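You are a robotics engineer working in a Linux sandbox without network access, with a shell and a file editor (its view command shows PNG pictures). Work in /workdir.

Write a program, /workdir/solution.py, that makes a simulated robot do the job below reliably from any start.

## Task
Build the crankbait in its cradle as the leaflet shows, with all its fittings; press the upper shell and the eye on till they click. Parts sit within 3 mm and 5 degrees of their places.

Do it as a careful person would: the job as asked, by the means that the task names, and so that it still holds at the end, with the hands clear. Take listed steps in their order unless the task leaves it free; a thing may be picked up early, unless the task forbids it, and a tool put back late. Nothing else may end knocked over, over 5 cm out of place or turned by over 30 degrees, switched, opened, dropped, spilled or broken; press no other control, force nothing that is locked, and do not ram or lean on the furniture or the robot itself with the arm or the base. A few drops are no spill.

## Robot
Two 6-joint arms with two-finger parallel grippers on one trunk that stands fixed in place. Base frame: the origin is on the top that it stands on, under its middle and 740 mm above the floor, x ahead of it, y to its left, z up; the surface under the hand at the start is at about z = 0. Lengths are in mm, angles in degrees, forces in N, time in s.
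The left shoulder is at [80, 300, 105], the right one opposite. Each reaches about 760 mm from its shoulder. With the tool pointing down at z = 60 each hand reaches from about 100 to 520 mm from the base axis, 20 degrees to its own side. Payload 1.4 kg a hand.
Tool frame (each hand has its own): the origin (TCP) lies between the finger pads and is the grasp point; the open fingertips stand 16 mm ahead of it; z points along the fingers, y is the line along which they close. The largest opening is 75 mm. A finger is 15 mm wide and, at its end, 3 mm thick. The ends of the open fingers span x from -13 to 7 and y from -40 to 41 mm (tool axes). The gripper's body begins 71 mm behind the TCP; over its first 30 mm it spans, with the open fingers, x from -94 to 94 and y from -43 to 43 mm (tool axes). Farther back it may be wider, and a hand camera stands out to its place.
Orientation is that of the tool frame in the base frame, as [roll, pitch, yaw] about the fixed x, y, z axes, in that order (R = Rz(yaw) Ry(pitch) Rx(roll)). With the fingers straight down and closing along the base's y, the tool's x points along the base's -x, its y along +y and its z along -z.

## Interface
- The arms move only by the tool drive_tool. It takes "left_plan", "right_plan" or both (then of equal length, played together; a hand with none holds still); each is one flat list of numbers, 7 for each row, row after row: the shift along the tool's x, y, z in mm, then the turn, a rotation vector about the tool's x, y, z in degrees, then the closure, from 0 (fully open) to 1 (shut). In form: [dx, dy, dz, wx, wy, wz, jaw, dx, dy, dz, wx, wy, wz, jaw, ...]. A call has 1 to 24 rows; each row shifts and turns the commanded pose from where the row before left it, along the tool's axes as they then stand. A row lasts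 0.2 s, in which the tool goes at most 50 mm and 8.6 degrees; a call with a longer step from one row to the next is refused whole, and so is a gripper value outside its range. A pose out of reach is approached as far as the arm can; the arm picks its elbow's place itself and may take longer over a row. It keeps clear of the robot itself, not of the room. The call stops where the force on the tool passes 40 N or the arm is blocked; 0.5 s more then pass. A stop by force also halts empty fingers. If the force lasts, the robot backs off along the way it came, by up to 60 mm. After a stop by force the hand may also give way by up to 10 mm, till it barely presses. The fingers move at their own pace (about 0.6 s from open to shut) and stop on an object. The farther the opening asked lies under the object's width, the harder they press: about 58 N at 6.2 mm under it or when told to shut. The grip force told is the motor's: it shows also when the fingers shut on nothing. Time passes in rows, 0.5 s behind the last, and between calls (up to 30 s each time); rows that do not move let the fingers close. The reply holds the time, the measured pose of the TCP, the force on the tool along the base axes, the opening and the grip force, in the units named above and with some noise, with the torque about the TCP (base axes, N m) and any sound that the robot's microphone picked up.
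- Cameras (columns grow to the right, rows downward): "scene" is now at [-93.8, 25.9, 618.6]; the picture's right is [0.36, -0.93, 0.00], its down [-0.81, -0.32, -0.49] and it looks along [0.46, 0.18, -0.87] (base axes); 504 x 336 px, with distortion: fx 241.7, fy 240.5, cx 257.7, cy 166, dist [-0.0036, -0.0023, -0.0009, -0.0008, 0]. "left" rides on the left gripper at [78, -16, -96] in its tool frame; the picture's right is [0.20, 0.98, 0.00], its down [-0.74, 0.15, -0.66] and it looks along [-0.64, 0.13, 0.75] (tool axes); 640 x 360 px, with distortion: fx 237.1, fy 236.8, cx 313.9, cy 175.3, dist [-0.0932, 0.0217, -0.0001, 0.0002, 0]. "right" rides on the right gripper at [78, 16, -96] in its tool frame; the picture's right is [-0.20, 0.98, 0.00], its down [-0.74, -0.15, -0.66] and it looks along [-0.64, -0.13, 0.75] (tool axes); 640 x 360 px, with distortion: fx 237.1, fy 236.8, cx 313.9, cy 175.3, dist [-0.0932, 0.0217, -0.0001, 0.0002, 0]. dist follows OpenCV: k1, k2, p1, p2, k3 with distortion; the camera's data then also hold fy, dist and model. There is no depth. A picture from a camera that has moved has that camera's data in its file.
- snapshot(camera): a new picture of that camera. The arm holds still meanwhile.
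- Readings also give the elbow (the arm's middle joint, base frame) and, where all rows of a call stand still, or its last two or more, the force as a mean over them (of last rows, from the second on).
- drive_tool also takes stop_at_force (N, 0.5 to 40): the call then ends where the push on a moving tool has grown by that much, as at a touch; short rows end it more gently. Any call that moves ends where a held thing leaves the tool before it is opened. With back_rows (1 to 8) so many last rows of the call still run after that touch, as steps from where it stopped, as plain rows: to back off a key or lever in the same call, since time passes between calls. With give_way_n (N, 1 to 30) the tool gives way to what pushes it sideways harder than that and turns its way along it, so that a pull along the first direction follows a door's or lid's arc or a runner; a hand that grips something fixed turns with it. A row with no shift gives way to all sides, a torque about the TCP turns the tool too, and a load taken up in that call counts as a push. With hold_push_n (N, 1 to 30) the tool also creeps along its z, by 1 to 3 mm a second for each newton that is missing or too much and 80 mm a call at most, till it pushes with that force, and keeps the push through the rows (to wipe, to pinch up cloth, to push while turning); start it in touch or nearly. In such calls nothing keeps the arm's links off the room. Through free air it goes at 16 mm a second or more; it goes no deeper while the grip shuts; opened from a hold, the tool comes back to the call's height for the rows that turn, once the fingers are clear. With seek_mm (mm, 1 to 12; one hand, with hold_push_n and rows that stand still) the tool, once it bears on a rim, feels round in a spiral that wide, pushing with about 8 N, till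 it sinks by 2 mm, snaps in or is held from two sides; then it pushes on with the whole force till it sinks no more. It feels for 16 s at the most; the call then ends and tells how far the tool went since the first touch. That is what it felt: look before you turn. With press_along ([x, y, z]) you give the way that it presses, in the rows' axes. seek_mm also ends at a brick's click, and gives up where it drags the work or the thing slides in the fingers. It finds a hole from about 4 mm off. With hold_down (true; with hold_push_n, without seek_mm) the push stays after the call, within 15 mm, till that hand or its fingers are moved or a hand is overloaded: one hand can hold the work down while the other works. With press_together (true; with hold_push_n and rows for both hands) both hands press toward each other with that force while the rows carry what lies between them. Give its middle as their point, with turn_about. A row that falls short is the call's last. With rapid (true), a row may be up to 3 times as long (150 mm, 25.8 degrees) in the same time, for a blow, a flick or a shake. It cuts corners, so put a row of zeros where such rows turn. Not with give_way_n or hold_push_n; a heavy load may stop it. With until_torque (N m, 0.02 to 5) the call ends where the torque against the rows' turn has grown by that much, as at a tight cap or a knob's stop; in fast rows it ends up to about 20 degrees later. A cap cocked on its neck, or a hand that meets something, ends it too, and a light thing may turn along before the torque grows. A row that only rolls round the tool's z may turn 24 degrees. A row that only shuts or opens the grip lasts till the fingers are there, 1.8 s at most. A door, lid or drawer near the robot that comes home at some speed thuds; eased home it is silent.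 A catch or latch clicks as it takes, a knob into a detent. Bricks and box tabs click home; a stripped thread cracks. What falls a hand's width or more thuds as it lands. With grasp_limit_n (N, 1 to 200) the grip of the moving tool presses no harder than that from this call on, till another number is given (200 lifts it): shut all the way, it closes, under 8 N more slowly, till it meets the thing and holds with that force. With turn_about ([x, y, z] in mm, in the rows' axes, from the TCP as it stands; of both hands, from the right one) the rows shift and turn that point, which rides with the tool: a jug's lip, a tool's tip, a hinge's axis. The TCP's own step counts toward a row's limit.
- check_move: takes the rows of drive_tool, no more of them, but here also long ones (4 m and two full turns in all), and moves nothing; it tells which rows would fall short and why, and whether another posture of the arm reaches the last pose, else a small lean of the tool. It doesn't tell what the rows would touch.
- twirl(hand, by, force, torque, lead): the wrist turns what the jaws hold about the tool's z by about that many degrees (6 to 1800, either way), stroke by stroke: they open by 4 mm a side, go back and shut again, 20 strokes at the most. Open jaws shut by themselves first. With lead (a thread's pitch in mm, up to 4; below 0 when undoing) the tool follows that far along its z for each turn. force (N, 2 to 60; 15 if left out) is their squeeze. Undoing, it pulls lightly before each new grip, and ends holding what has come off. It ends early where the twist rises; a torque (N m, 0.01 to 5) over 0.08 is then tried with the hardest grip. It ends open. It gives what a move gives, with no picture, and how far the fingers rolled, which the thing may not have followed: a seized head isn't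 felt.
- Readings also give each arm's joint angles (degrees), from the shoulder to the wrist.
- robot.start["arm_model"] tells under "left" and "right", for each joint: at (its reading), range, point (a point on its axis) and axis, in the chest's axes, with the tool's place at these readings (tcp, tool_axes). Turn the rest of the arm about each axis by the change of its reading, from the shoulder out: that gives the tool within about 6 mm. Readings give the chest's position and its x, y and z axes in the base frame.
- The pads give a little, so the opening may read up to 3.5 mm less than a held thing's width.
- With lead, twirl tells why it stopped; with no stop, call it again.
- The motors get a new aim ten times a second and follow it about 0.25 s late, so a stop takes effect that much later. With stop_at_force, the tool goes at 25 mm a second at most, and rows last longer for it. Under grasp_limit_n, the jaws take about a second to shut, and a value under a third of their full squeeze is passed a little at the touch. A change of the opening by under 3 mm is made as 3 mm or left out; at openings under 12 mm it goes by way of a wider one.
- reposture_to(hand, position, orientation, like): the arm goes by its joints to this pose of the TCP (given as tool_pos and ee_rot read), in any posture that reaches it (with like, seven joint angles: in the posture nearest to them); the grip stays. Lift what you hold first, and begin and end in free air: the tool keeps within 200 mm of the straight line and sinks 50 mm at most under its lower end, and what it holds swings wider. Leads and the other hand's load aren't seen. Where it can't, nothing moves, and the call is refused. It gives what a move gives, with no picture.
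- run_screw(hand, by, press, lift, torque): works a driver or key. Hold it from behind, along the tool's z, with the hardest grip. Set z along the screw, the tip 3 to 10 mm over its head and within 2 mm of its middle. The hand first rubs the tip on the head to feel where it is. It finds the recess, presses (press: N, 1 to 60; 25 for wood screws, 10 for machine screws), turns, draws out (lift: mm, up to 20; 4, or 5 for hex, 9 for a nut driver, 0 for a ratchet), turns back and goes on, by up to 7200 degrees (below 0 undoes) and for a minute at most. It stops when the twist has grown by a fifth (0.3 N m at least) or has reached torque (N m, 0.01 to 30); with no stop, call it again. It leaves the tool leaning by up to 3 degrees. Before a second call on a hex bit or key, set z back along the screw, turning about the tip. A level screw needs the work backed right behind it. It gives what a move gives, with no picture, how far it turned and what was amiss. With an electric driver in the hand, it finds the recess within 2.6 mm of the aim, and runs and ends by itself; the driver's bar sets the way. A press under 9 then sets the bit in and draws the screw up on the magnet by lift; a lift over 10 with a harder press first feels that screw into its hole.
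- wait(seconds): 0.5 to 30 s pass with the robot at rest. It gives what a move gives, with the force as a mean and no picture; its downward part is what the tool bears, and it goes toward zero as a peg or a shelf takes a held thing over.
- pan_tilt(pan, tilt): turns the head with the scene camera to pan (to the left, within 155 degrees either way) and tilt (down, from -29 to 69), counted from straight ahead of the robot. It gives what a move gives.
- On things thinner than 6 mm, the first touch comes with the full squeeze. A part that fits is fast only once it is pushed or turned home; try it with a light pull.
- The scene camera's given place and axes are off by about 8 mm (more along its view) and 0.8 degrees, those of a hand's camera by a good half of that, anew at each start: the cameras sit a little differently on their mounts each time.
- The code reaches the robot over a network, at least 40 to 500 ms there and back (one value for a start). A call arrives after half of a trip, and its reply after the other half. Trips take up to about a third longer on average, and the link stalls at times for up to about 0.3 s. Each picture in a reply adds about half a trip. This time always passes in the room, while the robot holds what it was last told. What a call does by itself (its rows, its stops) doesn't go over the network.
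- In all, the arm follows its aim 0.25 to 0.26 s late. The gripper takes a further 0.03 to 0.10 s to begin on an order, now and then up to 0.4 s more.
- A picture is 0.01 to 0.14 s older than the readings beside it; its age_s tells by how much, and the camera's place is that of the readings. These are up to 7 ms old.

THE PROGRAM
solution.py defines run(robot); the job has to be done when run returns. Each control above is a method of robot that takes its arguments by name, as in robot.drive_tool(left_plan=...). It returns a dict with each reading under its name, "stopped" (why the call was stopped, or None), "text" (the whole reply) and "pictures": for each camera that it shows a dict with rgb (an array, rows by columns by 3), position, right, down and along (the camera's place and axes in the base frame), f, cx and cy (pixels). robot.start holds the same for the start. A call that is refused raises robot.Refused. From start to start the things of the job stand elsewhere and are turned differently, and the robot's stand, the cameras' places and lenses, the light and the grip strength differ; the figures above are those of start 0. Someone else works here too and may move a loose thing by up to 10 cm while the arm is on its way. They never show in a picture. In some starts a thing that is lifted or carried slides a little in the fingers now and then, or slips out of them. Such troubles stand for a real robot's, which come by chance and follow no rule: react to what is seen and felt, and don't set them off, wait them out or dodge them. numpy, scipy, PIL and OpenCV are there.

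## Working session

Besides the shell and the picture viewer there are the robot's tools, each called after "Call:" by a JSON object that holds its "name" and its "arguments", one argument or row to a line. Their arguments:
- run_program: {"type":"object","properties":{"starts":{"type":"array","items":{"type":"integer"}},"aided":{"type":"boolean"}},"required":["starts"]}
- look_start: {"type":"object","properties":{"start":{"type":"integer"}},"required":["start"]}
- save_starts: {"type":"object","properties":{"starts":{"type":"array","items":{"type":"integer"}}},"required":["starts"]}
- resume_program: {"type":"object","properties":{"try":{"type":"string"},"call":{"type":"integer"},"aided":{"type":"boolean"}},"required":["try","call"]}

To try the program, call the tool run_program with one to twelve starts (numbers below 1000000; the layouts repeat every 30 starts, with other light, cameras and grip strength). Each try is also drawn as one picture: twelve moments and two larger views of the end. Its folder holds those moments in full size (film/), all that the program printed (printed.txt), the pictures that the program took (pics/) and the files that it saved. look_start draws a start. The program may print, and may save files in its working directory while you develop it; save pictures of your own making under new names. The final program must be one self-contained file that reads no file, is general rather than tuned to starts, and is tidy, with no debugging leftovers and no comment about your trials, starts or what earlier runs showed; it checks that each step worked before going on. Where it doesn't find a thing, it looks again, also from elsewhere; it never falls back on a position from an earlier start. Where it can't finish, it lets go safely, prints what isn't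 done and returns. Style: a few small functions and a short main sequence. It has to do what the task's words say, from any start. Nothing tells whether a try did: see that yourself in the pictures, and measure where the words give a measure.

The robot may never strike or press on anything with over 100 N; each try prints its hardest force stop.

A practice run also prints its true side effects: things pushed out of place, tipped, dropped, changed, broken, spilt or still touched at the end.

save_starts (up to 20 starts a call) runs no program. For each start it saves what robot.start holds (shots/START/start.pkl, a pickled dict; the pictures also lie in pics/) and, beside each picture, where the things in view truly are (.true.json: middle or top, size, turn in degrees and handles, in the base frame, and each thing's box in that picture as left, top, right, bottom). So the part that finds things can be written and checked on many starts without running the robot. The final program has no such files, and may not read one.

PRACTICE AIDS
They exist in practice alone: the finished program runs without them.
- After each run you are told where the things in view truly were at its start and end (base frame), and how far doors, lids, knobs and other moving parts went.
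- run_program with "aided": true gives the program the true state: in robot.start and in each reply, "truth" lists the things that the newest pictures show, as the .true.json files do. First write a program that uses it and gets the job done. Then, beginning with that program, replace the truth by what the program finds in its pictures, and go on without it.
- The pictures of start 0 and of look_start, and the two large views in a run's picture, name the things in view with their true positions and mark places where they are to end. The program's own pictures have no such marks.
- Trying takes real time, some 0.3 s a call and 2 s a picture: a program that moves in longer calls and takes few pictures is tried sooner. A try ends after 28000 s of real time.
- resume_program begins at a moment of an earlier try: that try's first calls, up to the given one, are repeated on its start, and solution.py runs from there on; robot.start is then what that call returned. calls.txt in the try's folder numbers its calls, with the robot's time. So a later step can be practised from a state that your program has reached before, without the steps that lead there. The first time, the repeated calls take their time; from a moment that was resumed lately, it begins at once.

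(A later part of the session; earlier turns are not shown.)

```bash
cd /workdir; cat src/d_fit.py src/f_parts.py
```

```text
# ---------------------------------------------------------------- fitting shapes to pictures

GLARE = 5


class Picture:
    """A picture, where its camera stood, and what stands in the way in it."""

    def __init__(self, data, camera=None, cast=(0, 0)):
        self.rgb = data['rgb']
        self.focal = np.array([data['f'], data.get('fy', data['f'])])
        self.centre = np.array([data['cx'], data['cy']])
        self.lens = np.array(data.get('dist', np.zeros(5)), float)
        self.size = np.array(self.rgb.shape[1::-1])
        told = frame([data['right'], data['down'], data['along']], data['position'])
        self.camera = told if camera is None else camera
        self.cast, self.screens, self.above = cast, [], None

    @functools.lru_cache(2)
    def hues(self):
        """Each pixel's colour, counted from the cast: the colour in which its camera shows the mat."""
        red, green, blue = cv2.split(np.log(cv2.GaussianBlur(np.float32(self.rgb), (0, 0), .7) + 8))
        hue = cv2.merge([red - green, blue - green]) - np.float32(self.cast)
        hue[self.rgb[..., 1] > 238] = GLARE
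        return hue

    @functools.lru_cache(4)
    def image(self, kind, soft=0):
        """The image to look for edges in: softened by so much, or else in linear light.

        Steel is told by its hue alone, and brass gets its colour back where it glares.
        """
        image = np.float32(self.rgb)
        if kind == 'steel':
            image[:] = np.interp(self.hues()[..., 1:], (0, .2), (180, 220))
        elif kind == 'brass':
            glare = grown(np.interp(image[..., 1], (225, 242), (0, 1)), 1)
            image[..., 2] *= cv2.GaussianBlur(1 - glare, (0, 0), .7)
        return cv2.GaussianBlur(image, (0, 0), soft) if soft else cv2.pow(image / 255, 2.2)

    def likeness(self, shape, T, shifts=np.zeros((1, 2))):
        """The share of a shape that has its colour, at each shift. A tipped mirror has any, unless seen edge-on."""
        points = moved(T, shape.facing(T[2, :3]).inner)
        uv = self.pixels(points[self.shows(points, but=shape)])
        if shape.mirror and tilt_of(T) > 25:
            return np.full(len(shifts), float(unit(self.eye - T[:3, 3]) @ T[:3, 2] > .6))
        if shape.colour is None or len(uv) < 5:
            return np.ones(len(shifts))
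        return within(sample(self.hues(), uv[:, None] + shifts), shape.colour).mean(0)

    @property
    def eye(self):
        return self.camera[:3, 3]

    def pixels(self, points):
        p = moved(inv(self.camera), points)
        depth = np.maximum(p[..., 2], 1e-3)
        x, y = np.clip(p[..., 0] / depth, -3, 3), np.clip(p[..., 1] / depth, -3, 3)
        k1, k2, p1, p2, _ = self.lens
        r = x * x + y * y
        grow = 1 + k1 * r + k2 * r * r
        return np.stack([x * grow + 2 * p1 * x * y + p2 * (r + 2 * x * x),
                         y * grow + 2 * p2 * x * y + p1 * (r + 2 * y * y)], -1) * self.focal + self.centre

    def rays(self, pixels):
        K = np.diag([*self.focal, 1.])
        K[:2, 2] = self.centre
        flat = cv2.undistortPointsIter(np.array(pixels, float).reshape(-1, 1, 2), K, self.lens,
                                       None, None, (3, 30, 1e-6))[:, 0]
        return unit(np.c_[flat, np.ones(len(flat))] @ self.camera[:3, :3].T)

    def on_level(self, pixels, z):
        rays = self.rays(pixels)
        return self.eye + rays * (z - self.eye[2]) / np.minimum(rays[:, 2:], -1e-3)

    def shows(self, points, but=None, border=4):
        """Which points are in the frame and behind none of the screens."""
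        uv = self.pixels(points)
        seen = ((uv > border) & (uv < self.size - 1 - border)).all(1)
        for shape, T, margin in self.screens:
            if shape is not but:
                seen &= ~shape.hides(moved(inv(T), self.eye), moved(inv(T), points), margin)
        return seen

    def edges(self, shape, T):
        """A shape's visible edges: their points on it, pixels, normals and tints."""
        points, ways, tints = shape.facing(T[2, :3]).edges(moved(inv(T), self.eye))
        k = self.shows(moved(T, points), but=shape)
        uv = self.pixels(moved(T, points[k]))
        way = unit(self.pixels(moved(T, points[k] + .1 * ways[k])) - uv)
        return points[k], uv, np.c_[-way[:, 1], way[:, 0]], tints[k]


def within(hue, colour):
    """Which hues are of a colour; glare passes for that of a metal."""
    glare = (colour in (GREY, BRASS)) & (abs(hue[..., 1] - GLARE) < 3)
    return (cv2.inRange(hue, *np.transpose(colour)) > 0) | glare


def grown(image, radius):
    return cv2.dilate(image, cv2.getStructuringElement(cv2.MORPH_ELLIPSE, (2 * radius + 1,) * 2))


def sample(image, uv, how=cv2.INTER_LINEAR):
    return cv2.remap(image, np.ascontiguousarray(uv, np.float32), None, how, borderMode=cv2.BORDER_REPLICATE)


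def contrast(slope, tints):
    """The strength of colour slopes (edge, place, colour) of the kind that the tints ask."""
    strength, free = (slope @ np.float32(unit(tints))[..., None])[..., 0], ~tints.any(1)
    strength[free] = np.sqrt(slope[free] ** 2 @ np.ones(3, np.float32))
    return strength


def find_edges(image, uv, normals, tints, reach):
    """How far along each normal the edge truly lies, and how much to trust that."""
    s = np.arange(-reach - 3, reach + 3.01, .25)
    line = uv[:, None] + s[:, None] * normals[:, None]
    aside = normals[:, None, ::-1] * [.6, -.6]
    light = sum(sample(image, line + k * aside, cv2.INTER_CUBIC) for k in (-1, 0, 1)) / 3
    shade = np.maximum(light, 1e-6) ** (1 / 2.2) * 255
    strength = contrast(4 * gaussian_filter1d(shade, 2, axis=1, order=1), tints)
    peak = (strength >= np.roll(strength, 1, 1)) & (strength >= np.roll(strength, -1, 1)) & (abs(s) <= reach)
    rank = np.sqrt(np.maximum(strength, 0)) * np.exp(-.7 * (s / reach) ** 2) * peak
    k, rows = rank.argmax(1), np.arange(len(uv))
    slope = gaussian_filter1d(light, 2, axis=1, order=1)
    inside = shade[rows, np.maximum(k - 8, 0)] + 10
    kind = np.where(tints.any(1)[:, None], tints / inside ** 1.2, slope[rows, k])
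    slope = np.maximum(np.einsum('ijk,ik->ij', slope, kind), 0) + 1e-15
    offset = s[k]
    for _ in range(4):
        weight = slope * np.exp(-.5 * (s - offset[:, None]) ** 2)
        offset = weight @ s / weight.sum(1)
    trust = np.clip((strength[rows, k] - 2.5) / 8, 0, 1) * peak[rows, k] * (abs(offset - s[k]) < 1)
    glare = ((shade.min(2) > 250) & (abs(s - offset[:, None]) < 2)).any(1)
    return offset, trust * np.where(glare, .45, 1)


class Fit:
    """A pose, the share of the edges that bear it out, and how well it is known."""

    def __init__(self, T, score=0., count=0, cov=None):
        self.T, self.score, self.count, self.cov = T, score, count, cov


def best(fits):
    return max(fits, key=lambda found: found.score, default=Fit(None))


def spread(*sigmas):
    return np.diag(np.square(np.array(sigmas, float)))


def upright(T, *sigmas):
    """A spread along the base's axes, told in the axes of a pose."""
    R = block_diag(T[:3, :3], T[:3, :3])
    return R.T @ spread(*sigmas) @ R


def fit(views, T, cov, reaches=(4, 3, 2, 1.5), prior=None):
    """Moves a pose till its shape's edges lie on those in the views (picture, shape).

    One more unknown for each view takes up that all edges may seem a little too far out.
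    """
    prior = T if prior is None else prior
    blur, bleeds = views[0][1].blur, np.eye(len(views))
    firmness = np.linalg.inv(block_diag(cov, views[0][1].bleed ** 2 * bleeds))
    for reach in reaches:
        J, miss, trust = [np.zeros((0, len(firmness)))], [[]], [[]]
        for (picture, shape), bleed in zip(views, bleeds):
            points, uv, normals, tints = picture.edges(shape, T)
            if len(points):
                offset, weight = find_edges(picture.image(shape.kind), uv, normals, tints, reach + blur - 1)
                nudged = picture.pixels(moved(T, points[:, None] + .01 * np.eye(3)))
                pull = np.einsum('ijk,ik->ij', nudged - uv[:, None], normals) / .01
                J.append(np.c_[pull, np.radians(np.cross(points, pull)), np.tile(bleed, (len(uv), 1))])
                miss.append(offset)
                trust.append(weight)
        J, miss, trust = np.vstack(J), np.concatenate(miss), np.concatenate(trust)
        off, change = np.r_[unstep(inv(prior) @ T), 0 * bleeds[0]], np.zeros(len(firmness))
        for width in blur * np.geomspace(reach, max(.3, reach / 5), 5):
            weight = trust / (1 + ((miss - J @ change) / width) ** 2) ** 2 / (.4 * blur ** 2) ** 2
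            H = J.T @ (weight[:, None] * J) + firmness
            change = np.linalg.solve(H, J.T @ (weight * miss) - firmness @ off)
        T = T @ step(change[:6])
    agree = np.minimum(1, 2 * trust) * np.exp(-((miss - J @ change) / (.8 * blur)) ** 4)
    colour = min(1, 6 / blur ** 2 * max(picture.likeness(shape, T)[0] for picture, shape in views))
    return Fit(T, colour * agree.sum() / max(len(agree), views[0][1].least), len(agree), np.linalg.inv(H)[:6, :6])


def slide(picture, shape, T, reach):
    """The best shift of a shape across the picture, up to a reach in pixels: (score, pose)."""
    points, uv, normals, tints = picture.edges(shape, T)
    if len(points) < 10:
        return 0., T
    k = np.linspace(0, len(points) - 1, min(len(points), 120)).astype(int)
    uv, normals, tints = uv[k], normals[k], tints[k]
    stride = 1 if reach < 16 else 2
    s = np.arange(-reach, reach + 1, stride)
    shifts = np.stack(np.meshgrid(s, s), -1).reshape(-1, 2)
    soft = picture.image(shape.kind, .5 + .6 * stride)
    outer, inner = (sample(soft, np.float32(uv + side * normals)[:, None] + np.float32(shifts)) for side in (1, -1))
    score = np.tanh(contrast(outer - inner, tints) / 14).mean(0) - .05 * (shifts ** 2).sum(1) / reach ** 2
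    score += .8 * np.minimum(picture.likeness(shape, T, shifts), .25)
    a, b = picture.rays([uv.mean(0), uv.mean(0) + shifts[score.argmax()]])
    return score.max(), at(*picture.eye) @ turn(*np.degrees(np.cross(a, b))) @ at(*-picture.eye) @ T


def locate(picture, shape, guesses, cov, reach=12, keep=3):
    """The best fit of a shape near any of the guessed poses, with a spread in its own axes or sigmas in the base's."""
    slid = sorted(((*slide(picture, shape, T, reach), T) for T in guesses), key=lambda s: -s[0])
    fits = [(fit([(picture, shape)], T, cov if np.ndim(cov) == 2 else upright(guess, *cov), (6, 4, 3, 2, 1.5), guess), guess)
            for _, T, guess in slid[:keep]]
    return best([Fit(guesses[0], cov=np.eye(6)), *(found for found, guess in fits if found.T[2, :3] @ guess[2, :3] > .93)])


# ---------------------------------------------------------------- the parts and the ways to hold them

PAD, PADS = np.array([(7, -30), (7, 16), (-4.5, 16), (-47, -30)]), at(1, 0, 11)


class Grip:
    """A tool pose in a part's frame, and the part's width between the pads."""

    def __init__(self, T, width, cost=0.):
        self.T, self.width, self.cost = T, width, cost


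def pinch(x, y, z, low, yaw, lean):
    """The tool pose with the pads on a point and the fingertips no lower than low."""
    corners = moved(hand(0, 0, 0, 0, lean), np.insert(PAD, 1, 0, axis=1))
    lowest = corners[:, 2].argmin()
    height = corners[:, 2] - corners[lowest, 2]
    near = np.interp(z - low, height[lowest::-1], corners[lowest::-1, 0])
    far = np.interp(z - low, height[lowest:], corners[lowest:, 0])
    return at(x, y, low, yaw) @ hand(-min((near + far) / 2, near + 8), 0, -corners[lowest, 2], 0, lean)


def pinches(width, yaws, *holds, rest=np.eye(4), leans=range(-30, 41, 10)):
    """Grips at every lean for each hold (x, y, z, low, cost) on a part that lies in some pose of rest."""
    return [Grip(inv(rest) @ pinch(*hold, yaw, lean), width, cost) for *hold, cost in holds for yaw in yaws
            for lean in leans]


def shell_grips(z, *depths):
    return [grip for x in (-15, -30, 0, -45, 18, 38, 58)
            for grip in pinches(2 * half_width(x) + 1, (0, 180), *[(x, 0, z, low, cost + abs(x + 15) / 10)
                                                                   for low, cost in depths])]


def slug_grips(width):
    return [Grip(hand(0, 0, z, 0, lean) @ at(-1.25, 0, -13.5), width, cost)
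            for z, leans, cost in [(15, range(-65, 66, 5), 0), (17.5, range(-65, 66, 5), 1), (14, (-110, -90, 90, 110), 4)]
            for lean in leans]


def hanger_grips():
    tipped = [Grip(hand(0, y, 1.25, yaw, lean) @ at(-1.25, 0, -13), 12.2, 6)
              for y in (-17.5, -20) for yaw in (90, -90) for lean in (-65, -50, -35, 35, 50, 65)]
    holds = [(0, y, 1.5, low, cost) for y, low, cost in
             [(-21.5, -2.5, 0), (-20, -2.5, 1), (-18.5, -2.5, 3), (-20, -.6, 3), (-19, .3, 5)]]
    return pinches(12.2, (90, -90), *holds) + tipped


def fin_grips():
    return pinches(44, (0, 180), (52, 0, 1.5, -2.5, 0), (52, 0, 1.5, -.6, 2), (52, 0, 1.5, .3, 4))


def lip_grips():
    """By its faces or, when it has fallen over, by its ends: leaning far enough to stand it up, or just to move it."""
    grips = pinches(2.8, (0, 180), (14, 0, 7, 2, 0), (29, 0, 4, -4, 1))
    for side in (1, -1):
        fallen = at(z=1.4) @ turn(x=90 * side)
        grips += pinches(46.6, [90 * side], (23.3, -7.5 * side, 1.4, .3, 20), rest=fallen, leans=(44, 47))
        grips += pinches(48, [90 * side], (24, 0, 1.4, .3, 20), rest=fallen, leans=(-20, 0, 20))
    return grips


def eye_grips():
    leans = -33, -20, 0, 20, 35, 45
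    return (pinches(12, [0], (0, 0, 5.5, 2.8, 0), (0, 0, 6.5, 4.8, 5))
            + pinches(12, (0, 180), (0, 0, 6, 1.5, 5), rest=at(z=6) @ turn(y=90) @ at(z=-4.2), leans=leans)
            + pinches(12, [0], (0, 0, 4, .8, 5), rest=at(z=8) @ turn(x=180), leans=leans))


class Thing:
    """Something on the table. Its pose T, once known, may ride on an arm, a mark or another thing."""

    def __init__(self, name, shape):
        self.name, self.whole, self.host, self.anchor, self.offset, self.seen = name, shape, None, None, None, False
        self.slug, self.shell = shape in (WEIGHT, RATTLE), shape in (LOWER, UPPER)
        self.round, self.small = self.slug or shape is EYE, np.ptp(shape.corners[:, 0]) < 100

    @property
    def shape(self):
        return self.whole if self.held else self.whole.sunk if self.inserted else self.whole.loose

    @property
    def known(self):
        return self.offset is not None and getattr(self.anchor, 'known', True)

    @property
    def held(self):
        return isinstance(self.anchor, Arm) or isinstance(self.anchor, Thing) and self.anchor.held

    @property
    def inserted(self):
        return self.host is not None and self.anchor is self.host

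    @property
    def middle(self):
        return moved(self.T, self.shape.middle)

    @property
    def T(self):
        return self.offset if self.anchor is None else self.anchor.T @ self.offset

    def forget(self):
        self.anchor = self.offset = None

    def put(self, T, anchor=None):
        self.anchor, self.offset = anchor, T if anchor is None else inv(anchor.T) @ T


class Hook:
    """How a part is hooked in: the corner that dips first, its tilt, from where it slides home, and how near."""

    def __init__(self, corner, tilt, start, leeway):
        self.corner, self.slide, self.leeway = corner, -np.r_[start, 0], leeway
        self.entry = at(*start) @ at(*corner) @ turn(*tilt) @ inv(at(*corner))


class Part(Thing):
    """A thing that goes to a seat on its host; it starts to engage at a depth over that seat."""

    def __init__(self, name, shape, host, seat, depth, grips, on_board=None, hook=None, spots=()):
        super().__init__(name, shape)
        self.host, self.seat, self.depth, self.grips = host, seat, depth, grips
        self.on_board, self.hook, self.spots = on_board, hook, spots
        self.foot, self.rise = shape.corners[:, 2].min(), 3 if self.slug else 2 if shape is EYE else 0
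        self.placed = self.flat = self.balked = False
        self.grip, self.clicks, self.tries = None, 0, 0

    @property
    def goal(self):
        return self.host.T @ self.seat

    def doubt(self):
        """Takes the part to be in its seat, till a look has shown whether it is."""
        self.placed = False
        self.put(self.goal, self.host)

    def twins(self, T):
        """The poses that look the same as this one."""
        turns = [turn(z=yaw) for yaw in range(0, 360, 15)] if self.round else [at()]
        flips = [at(), at(z=20 * self.slug) @ turn(x=180)] if self.slug or self.shape is LIP else [at()]
        return np.array([T @ flip @ spin for flip in flips for spin in turns])


def leaflet(cradle):
    """The parts in the order in which they go in."""
    lower = Part('lower shell', LOWER, cradle, at(z=24), 8, shell_grips(-3, (-8.5, 0), (-5, 3)))
    slugs = [Part(f'{name} {k % 2 + 1}', shape, lower, at(x, y, -10.5), 10.5, slug_grips(2 * radius - 1.2))
             for k, ((x, y, radius), (name, shape)) in
             enumerate(zip(POCKETS, 2 * [('weight', WEIGHT)] + 2 * [('rattle', RATTLE)]))]
    hangers = [Part(f'hanger {k + 1}', HANGER, lower, at(x, y, -3), 3, hanger_grips(), at(-66 + 50 * k, -52, 22.3),
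                    Hook((8, 3, 0), (-11, 6), (-3, -2), 1.15)) for k, (x, y) in enumerate(RECESSES)]
    diving_lip = Part('lip', LIP, lower, SLIT @ at(1.2), 11, lip_grips(), at(-75, 6, 26),
                      Hook((0, 1.4, -10.8), (-11, -4), (3, -1.4), 3.5))
    tail_fin = Part('fin', FIN, lower, at(65, 0, -3), 3, fin_grips(), at(21, -60, 22),
                    Hook((0, 6.5, 0), (-6, -11), (2, -3), 2.3))
    upper = Part('upper shell', UPPER, lower, at(), 10, shell_grips(6, (1.8, 0), (4.5, 3)),
                 spots=[(0, 0), (-42, 4), (50, 0)])
    return [lower, *slugs, *hangers, diving_lip, tail_fin, upper,
            Part('eye', EYE, upper, at(*SOCKET, 10), 4, eye_grips(), at(45, 10, 18), spots=3 * [(0, 0)])]
```

```bash
cd /workdir; cat src/e_arm.py src/g_bench.py
```

```text
# ---------------------------------------------------------------- the arms

DOWN = turn(y=180)
FENCE = 485  # how far out the right hand may go, unless the board shows that the table goes on
JOINTS = [0, 1, 3, 4, 5, 6]
PARKED = np.array([-20, -20, 55, 55, 90, 0])
SLACK = np.array([.25, .7, .6, .5, .5, .5])
STIFFNESS = 1000 * np.radians([85, 85, 85, 9, 10, 10])
WIGGLE = np.outer([*np.linspace(2.1, .9, 10) * (-1) ** np.arange(10), 0], [.3, .7, -.55, .5, .55, .5])


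def hand(x, y, z, yaw=0., lean=0.):
    """A tool pose with the fingers down, leaning toward the heading yaw."""
    return at(x, y, z, yaw) @ turn(y=-lean) @ DOWN


def clicked(reply):
    return any(sound in reply['text'].partition('heard')[2] for sound in ('click', 'snap'))


class Errors:
    """A Kalman filter for the gap between the arms' readings and the truth.

    For each arm it holds the joints' zeros and sag, the base's and the tool's
    offset, and a drift that holds only near the last posture. For each landmark
    it holds x, y and yaw.
    """
    ARM = np.array([1, 1.5, 1.5, 2.5, 2, 1.5, 0, 1, 1.5, 3, 3, 0, 3, 3, 3, .5, .7, .05,
                    1, 1, 2, .5, .5, .5, .7, .7, .7, .2, .2, .2])

    def __init__(self):
        self.x, self.cov = np.zeros(0), np.zeros((0, 0))

    def add(self, values, sigmas):
        self.x, self.cov = np.r_[self.x, values], block_diag(self.cov, spread(*sigmas))
        return np.arange(len(self.x) - len(values), len(self.x))

    def fade(self, slots, kept, sigmas):
        scale = np.ones(len(self.x))
        scale[slots] = kept
        self.x, self.cov = self.x * scale, self.cov * np.outer(scale, scale)
        self.cov[slots, slots] += (1 - kept ** 2) * sigmas ** 2

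    def learn(self, miss, slots, noise):
        """Takes in that miss(), which depends on these slots, should be zero, unless that is too unlikely."""
        def miss_at(x):
            self.x = x
            return miss()

        old, J = self.x, np.zeros((6, len(self.x)))
        now = miss_at(old)
        J[:, slots] = np.array([miss_at(old + d) - now for d in .01 * np.eye(len(old))[slots]]).T / .01
        firmness = np.linalg.inv(J @ self.cov @ J.T + noise)
        gain, x = self.cov @ J.T @ firmness, old
        for _ in range(3):
            surprise = miss_at(x) + J @ (old - x)
            x = old - gain @ surprise
        likely = surprise @ firmness @ surprise < 80
        self.x, self.cov = (x, self.cov - gain @ J @ self.cov) if likely else (old, self.cov)
        return likely


class Mark:
    """The place of a landmark, kept in the filter."""

    def __init__(self, errors, T):
        self.errors, self.slots = errors, errors.add([*T[:2, 3], yaw_of(T)], [20, 20, 8])

    @property
    def T(self):
        x, y, yaw = self.errors.x[self.slots]
        return at(x, y, 0, yaw)


class Linkage:
    """An arm's joints. Angles and poses may come in stacks."""

    def __init__(self, model, chest):
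        self.rest, self.range, axes, points = (np.array(model[k], float)[JOINTS] for k in ('at', 'range', 'axis', 'point'))
        self.axes, self.points = unit(axes), points + chest
        self.tool = frame(model['tool_axes'], np.add(model['tcp'], chest))
        self.twists = np.zeros((6, 4, 4))
        self.twists[:, :3, :3] = np.cross(np.eye(3), self.axes[:, None])
        self.twists[:, :3, 3] = np.cross(self.points, self.axes)
        base, shoulder, elbow, hinge, swivel, roll = self.points
        wrist = roll + self.axes[5] * ((swivel - roll) @ self.axes[5])
        self.wrist = inv(self.tool) @ [*wrist, 1]
        self.shoulder = (shoulder - base)[2] + 1j * norm((shoulder - base)[:2])
        self.senses = np.sign(self.axes[range(6), [2, 1, 1, 1, 0, 2]])
        self.fence = FENCE if self.points[0, 1] < 0 else np.inf
        self.lengths = norm(elbow - shoulder), norm(hinge - elbow), norm(wrist - hinge)

    def chain(self, q):
        """The tool's pose, and each joint's axis and place."""
        a = np.radians(q - self.rest)[..., None, None]
        links = np.eye(4) + np.sin(a) * self.twists + (1 - np.cos(a)) * (self.twists @ self.twists)
        for j in range(1, 6):
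            links[..., j, :, :] = links[..., j - 1, :, :] @ links[..., j, :, :]
        axes, points = ((links[..., :3, :3] @ v[..., None])[..., 0] for v in (self.axes, self.points))
        return links[..., 5, :, :] @ self.tool, axes, points + links[..., :3, 3]

    def pose(self, q, errors=None):
        """The tool's pose as it reads or, given the arm's errors, as it truly is."""
        T, axes, points = self.chain(q)
        if errors is None:
            return T
        lever = np.cross(axes, (T @ [-30, 0, -110, 1])[..., None, :3] - points)[..., 2] / 300
        bent = self.chain(q + errors[:6] + errors[6:12] * lever)[0]
        return step(errors[12:18]) @ bent @ step(errors[18:24] + errors[24:])

    def strain(self, q, point, force):
        """How far the soft joints must be told past their place for a point of the tool to push with a force."""
        T, axes, points = self.chain(q)
        return np.cross(axes, (T @ [*point, 1])[..., None, :3] - points) @ force / STIFFNESS

    def bends(self, T):
        """The angles between the links for a pose, by the plain geometry of the arm."""
        wrist = (T @ self.wrist)[..., :3] - self.points[0]
        heading = np.arctan2(wrist[..., 1], wrist[..., 0])
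        x, y, z = ((T[..., 0, k] + 1j * T[..., 1, k]) * np.exp(-1j * heading) for k in range(3))
        pitch = np.arctan2(-z.real, -T[..., 2, 2])
        upper, fore, drop = self.lengths
        reach = wrist[..., 2] + 1j * norm(wrist[..., :2], axis=-1) - self.shoulder + drop * np.exp(1j * pitch)
        elbow = np.arccos(np.clip((abs(reach) ** 2 - upper ** 2 - fore ** 2) / (2 * upper * fore), -1, 1))
        lift = np.angle(reach / (upper + fore * np.exp(1j * elbow)))
        swivel, roll = np.arctan2(z.imag, np.hypot(z.real, T[..., 2, 2])), np.arctan2(-x.imag, y.imag)
        return self.senses * np.degrees(np.stack([heading, lift, elbow, pitch - lift - elbow, swivel, roll], -1))

    def solve(self, T, errors=None, rounds=5):
        """The angles for a pose, and the room that they have."""
        zero, aim = self.rest - self.bends(self.tool), T
        for _ in range(rounds):
            aim = aim @ np.linalg.solve(self.pose(zero + self.bends(aim), errors), T)
        q = zero + self.bends(aim)
        return q, self.room(q, aim)

    def room(self, q, T):
        """How many degrees a posture keeps from the limits, a stretched elbow, the fence and the robot itself."""
        side = np.array([1, np.sign(self.points[0, 1]), 1])
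        wrist, grip, camera = ((T @ p)[..., :3] * side for p in (self.wrist, [-28, 0, -37, 1], [64, 0, -131, 1]))
        balls = [(grip, (60, 300, 46), 152), (camera, (60, 300, 75), 128), (grip, (20, -300, 60), 175),
                 (camera, (60, -300, 75), 128), (wrist, (30, -300), 155), (grip, (0, 0), 110), (camera, (0, 0), 62)]
        clear = [norm(point[..., :len(centre)] - centre, axis=-1) - radius for point, centre, radius in balls]
        clear += [self.fence - radius - point[..., 1] for point, radius in [(wrist, 60), (grip, 75), (camera, 45)]]
        clear += [norm(wrist[..., :2] - (60, 300), axis=-1) / 2 - 22, q[..., 2] - 25, 2 * (89 - q[..., 0])]
        return np.minimum(np.minimum(q - self.range[:, 0], self.range[:, 1] - q).min(-1), np.min(clear, 0) / 2)


class Arm:
    """One arm, steered in its joints: q is where they read, aim where they are told to go."""

    def __init__(self, robot, side, errors):
        self.robot, self.side, self.errors = robot, side, errors
        self.links = Linkage(robot.start['arm_model'][side], robot.start['chest position'])
        self.slots = errors.add(0 * Errors.ARM, Errors.ARM)
        self.read(robot.start)
        self.aim, self.seen_at, self.trim, self.gape, self.load = self.q, self.q, np.zeros(6), 75, None
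        self.mount = inv(self.links.pose(self.q)) @ Picture(robot.start['pictures'][side]).camera
        self.told_mount, self.told_sums = self.mount, np.c_[.02 * np.eye(6), np.zeros(6)]
        self.parked = self.adrift = False
        self.cast, self.clicks, self.gripping, self.snags = (0, 0), 0, 0., []

    def read(self, reply):
        T = at(*reply[self.side + '_tool_pos'])
        T[:3, :3] = Rotation.from_euler('xyz', reply[self.side + '_ee_rot'], degrees=True).as_matrix()
        self.q = self.links.solve(T)[0]
        self.opening, self.push = reply[self.side + '_opening'], reply[self.side + '_contact_force'][2]
        self.tangled = abs(np.array(reply[self.side + '_joint angles'])[JOINTS] - self.q).max() > 30

    def pose(self, q):
        return self.links.pose(q, self.errors.x[self.slots])

    @property
    def T(self):
        return self.pose(self.q)

    def solve(self, T, rounds=4):
        return self.links.solve(T, self.errors.x[self.slots], rounds)

    def rows(self, path):
        """Rows that take the aim through these angles; steps that are too long are halved."""
        path, jaw = np.vstack([self.aim, *path]), np.clip(1 - self.gape / 75, 0, 1)
        while True:
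            poses = self.links.pose(path)
            rows = np.array([[*unstep(inv(a) @ b), jaw] for a, b in zip(poses, poses[1:])])
            long = np.nonzero((norm(rows[:, :3], axis=1) > 45) | (norm(rows[:, 3:6], axis=1) > 8.3))[0]
            if not len(long):
                return rows
            path = np.insert(path, long + 1, (path[long] + path[long + 1]) / 2, axis=0)

    def play(self, path, **options):
        """Runs the joints through these angles; false if the arm was stopped."""
        path = np.clip(np.array(path) - self.trim, *(self.links.range + (.3, -.3)).T)
        rows, self.parked = self.rows(path), False
        for k in range(0, len(rows), 24):
            try:
                reply = self.robot.drive_tool(**{self.side + '_plan': rows[k:k + 24].ravel().tolist()}, **options)
            except self.robot.Refused as refusal:
                self.aim = self.q
                raise Trouble(f'a move was refused ({refusal})') from refusal
            self.read(reply)
            self.clicks += clicked(reply)
            halted = reply['stopped'] or 'out of reach' in reply['text']
            self.aim, self.adrift = (self.q, True) if halted else (path[-1], self.adrift)
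            self.snags += [path[-1]] * bool(halted)
            if self.load and (self.opening < self.gripping / 2 or 'left the tool' in str(reply['stopped'])):
                part, self.load = self.load, None
                part.put(at(z=12 - part.middle[2]) @ part.T)
                raise Trouble(f'the {part.name} slipped out')
            if halted:
                return False
        return True

    def reset_aim(self):
        """Tells the robot the aim outright. Rows count from its last command, and a stop of either arm shifts that."""
        aim = PARKED if self.tangled else self.aim
        T = self.links.pose(aim)
        angles = Rotation.from_matrix(T[:3, :3]).as_euler('xyz', degrees=True)
        with contextlib.suppress(self.robot.Refused):
            self.read(self.robot.reposture_to(hand=self.side, position=T[:3, 3].tolist(), orientation=angles.tolist(),
                                              like=np.insert(aim, 2, 0).tolist()))
            self.aim, self.trim, self.adrift = aim, np.zeros(6), False

    def line(self, T, pace=12):
        """Angles along the straight way to a pose."""
        start = self.T
        way = unstep(inv(start) @ T)
        count = int(max(norm(way[:3]) / pace, norm(way[3:]) / 5)) + 1
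        path, room = self.solve(np.array([start @ step(way * (k + 1) / count) for k in range(count)]))
        if room[-1] < -1.5:
            raise Trouble(f'the {self.side} arm does not reach there')
        return path

    def lead(self, path):
        """A path with each joint led by as much as its friction holds it back."""
        return path + SLACK * np.clip((path - np.vstack([self.q, path[:-1]])) * len(path) / .1, -1, 1)

    def move(self, T, pace=12):
        path = self.line(T, pace)
        return self.play([*self.lead(path), self.lead(path)[-1], path[-1]])

    def wiggle(self, T):
        """Goes to a pose with a dying wiggle of all joints, which gets past their friction; gives the joints' miss."""
        path = self.line(T)
        self.play([*self.lead(path), *(path[-1] + WIGGLE * self.links.senses)])
        return self.q - path[-1]

    def settle(self, T):
        """Goes to a pose in free air exactly."""
        for _ in range(3):
            miss = np.clip(self.wiggle(T), -3, 3)
            self.trim = np.clip(self.trim + miss * np.where(abs(miss) > .45, .8, .3), -5, 5)
            if abs(miss).max() < .55:
                break

    def bear(self, point, *stages):
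        """Goes through stages (pose, force, rows), while a point of the tool pushes with that force."""
        path, last = [], self.q
        for T, force, count in stages:
            q = self.line(T)[-1]
            q = q + self.links.strain(q, point, force)
            path.extend(np.linspace(last, q, count + 1)[1:])
            last = q
        return self.play(self.lead(np.array(path)))

    def set_jaws(self, opening, force=200):
        self.gape = opening
        self.play([self.aim + self.trim], grasp_limit_n=force)

    def snapshot(self):
        """A picture. The joints creep, so they are read anew from the camera's told place, less its steady offset."""
        reply = self.robot.snapshot(camera=self.side)
        self.clicks += clicked(reply)
        picture = Picture(reply['pictures'][self.side], cast=self.cast)
        told, read = picture.camera @ inv(self.told_mount), self.links.pose(self.q)
        axes = np.c_[np.eye(3), read[:3, :3]]
        self.told_sums += axes.T @ np.c_[axes, (told - read)[:3, 3]]
        told[:3, 3] -= axes @ np.linalg.solve(self.told_sums[:, :6], self.told_sums[:, 6])
        picture.arm, picture.q = self, self.links.solve(told)[0]
        self.errors.fade(self.slots[24:], .8 * np.exp(-norm(picture.q - self.seen_at) / 25), Errors.ARM[24:])
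        self.q = self.seen_at = picture.q
        return picture


# ---------------------------------------------------------------- what is known of the table

CORNER, CELLS = np.array([-150, -750]), np.array([900, 1600])


def cells(points):
    k = np.clip((points[..., :2] - CORNER + .5).astype(int), 0, CELLS - 1)
    return k[..., 0], k[..., 1]


def heap(heights, solid):
    """Raises a height map to the top of a convex solid."""
    faces = np.unique(ConvexHull(solid).equations.round(5), axis=0)
    (x0, y0, _), (x1, y1, _) = np.floor(solid.min(0)), np.ceil(solid.max(0))
    grid = np.mgrid[x0:x1 + 1, y0:y1 + 1].reshape(2, -1).T
    meet = (.5 - grid @ faces[:, :2].T - faces[:, 3]) / (faces[:, 2] + 1e-7)
    top, bottom = meet[:, faces[:, 2] >= 0].min(1), meet[:, faces[:, 2] < 0].max(1)
    k = cells(grid[top > bottom])
    heights[k] = np.maximum(heights[k], top[top > bottom] - .5)


class Bench:
    """The arms, and the things on the table as far as they are known."""

    def __init__(self, robot):
        self.robot, self.errors = robot, Errors()
        self.arms = [Arm(robot, side, self.errors) for side in ('left', 'right')]
        self.cradle, self.board = Thing('cradle', CRADLE), Thing('board', BOARD)
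        self.parts = leaflet(self.cradle)
        self.things = [self.cradle, self.board, *self.parts]
        self.clutter = self.boards = None
        self.pictures, self.explained, self.surveyed = [], False, False

    @property
    def clicks(self):
        return sum(arm.clicks for arm in self.arms)

    def snapped(self, part):
        """Whether a part that has to be pressed on has clicked since it was taken up."""
        return bool(part.spots and part.grip) and self.clicks > part.clicks

    @property
    def oriented(self):
        """Whether the last look showed the cradle or a shell in it."""
        return any(thing.seen for thing in self.things if thing is not self.board)

    def known(self):
        return [thing for thing in self.things if thing.known]

    def solid(self, things=None, but=None):
        """A height map of these things, or of all that are known to lie on the table."""
        heights = np.full(CELLS, -1, np.float32)
        for thing in self.things if things is None else things:
            if thing.known and not thing.held and (but is None or but not in (thing, thing.anchor)):
                for solid in thing.shape.solids + thing.shape.supports:
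                    heap(heights, moved(thing.T, solid))
        return heights

    def ground(self, but=None):
        """Two height maps: what a hand must not touch, and what it had better keep off."""
        heights = self.solid(but=but)
        return np.maximum([grown(heights, 1), grown(heights, 5) + 3], self.clutter)

    def floor(self, part):
        """A height map of what a part may lie on."""
        shells = [other for other in self.parts if other.shell and other.placed]
        heights = self.solid([self.cradle, self.board, *shells], part)
        return np.maximum(heights, 12 * self.boards.repeat(2, 0).repeat(2, 1))

    def mark(self, thing, T):
        """Makes a level thing a landmark."""
        thing.anchor, thing.offset = Mark(self.errors, T), at(z=T[2, 3])

    def stage(self, picture, arm):
        """Tells a picture where its camera truly stood, and what may hide things in it."""
        picture.camera = arm.T @ arm.mount
        picture.screens = [(shape(arm.opening), arm.T, 1) for shape in (fingers, palm)]
        picture.screens += [(thing.shape, thing.T, -1 if thing.shape in (LOWER, UPPER) else .5) for thing in self.known()]

    def sight(self, arm, picture, thing):
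        """Learns from how a landmark shows; false if it does not show."""
        self.errors.cov[thing.anchor.slots, thing.anchor.slots] += (.05, .05, .02) if thing in self.parts else .005
        if norm(thing.T[:3, 3] - picture.eye) > 520 or len(picture.edges(thing.shape, thing.T)[0]) < 70:
            return False
        loose = spread(10, 10, 10, 4, 4, 4)
        found = locate(picture, thing.shape, [thing.T], loose, 6)
        if found.score < .6:
            found = locate(picture, thing.shape, [thing.T @ turn(z=yaw) for yaw in range(-8, 9, 2)], loose, 36)
        if found.score < .55 or found.count < 60:
            return False
        shown = inv(found.T) @ picture.camera
        return self.errors.learn(lambda: unstep(shown @ inv(arm.T @ arm.mount) @ thing.T),
                                 np.r_[arm.slots, thing.anchor.slots],
                                 3 * found.cov + spread(.1, .1, .1, .1, .1, .05))

    def look(self, arm):
        """Takes a picture with a hand's camera and sets the arm's errors by the landmarks in it."""
        picture = arm.snapshot()
        for thing in self.things:
            thing.seen = False
            if isinstance(thing.anchor, Mark):
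                self.stage(picture, arm)
                thing.seen = self.sight(arm, picture, thing)
        self.stage(picture, arm)
        return picture
```

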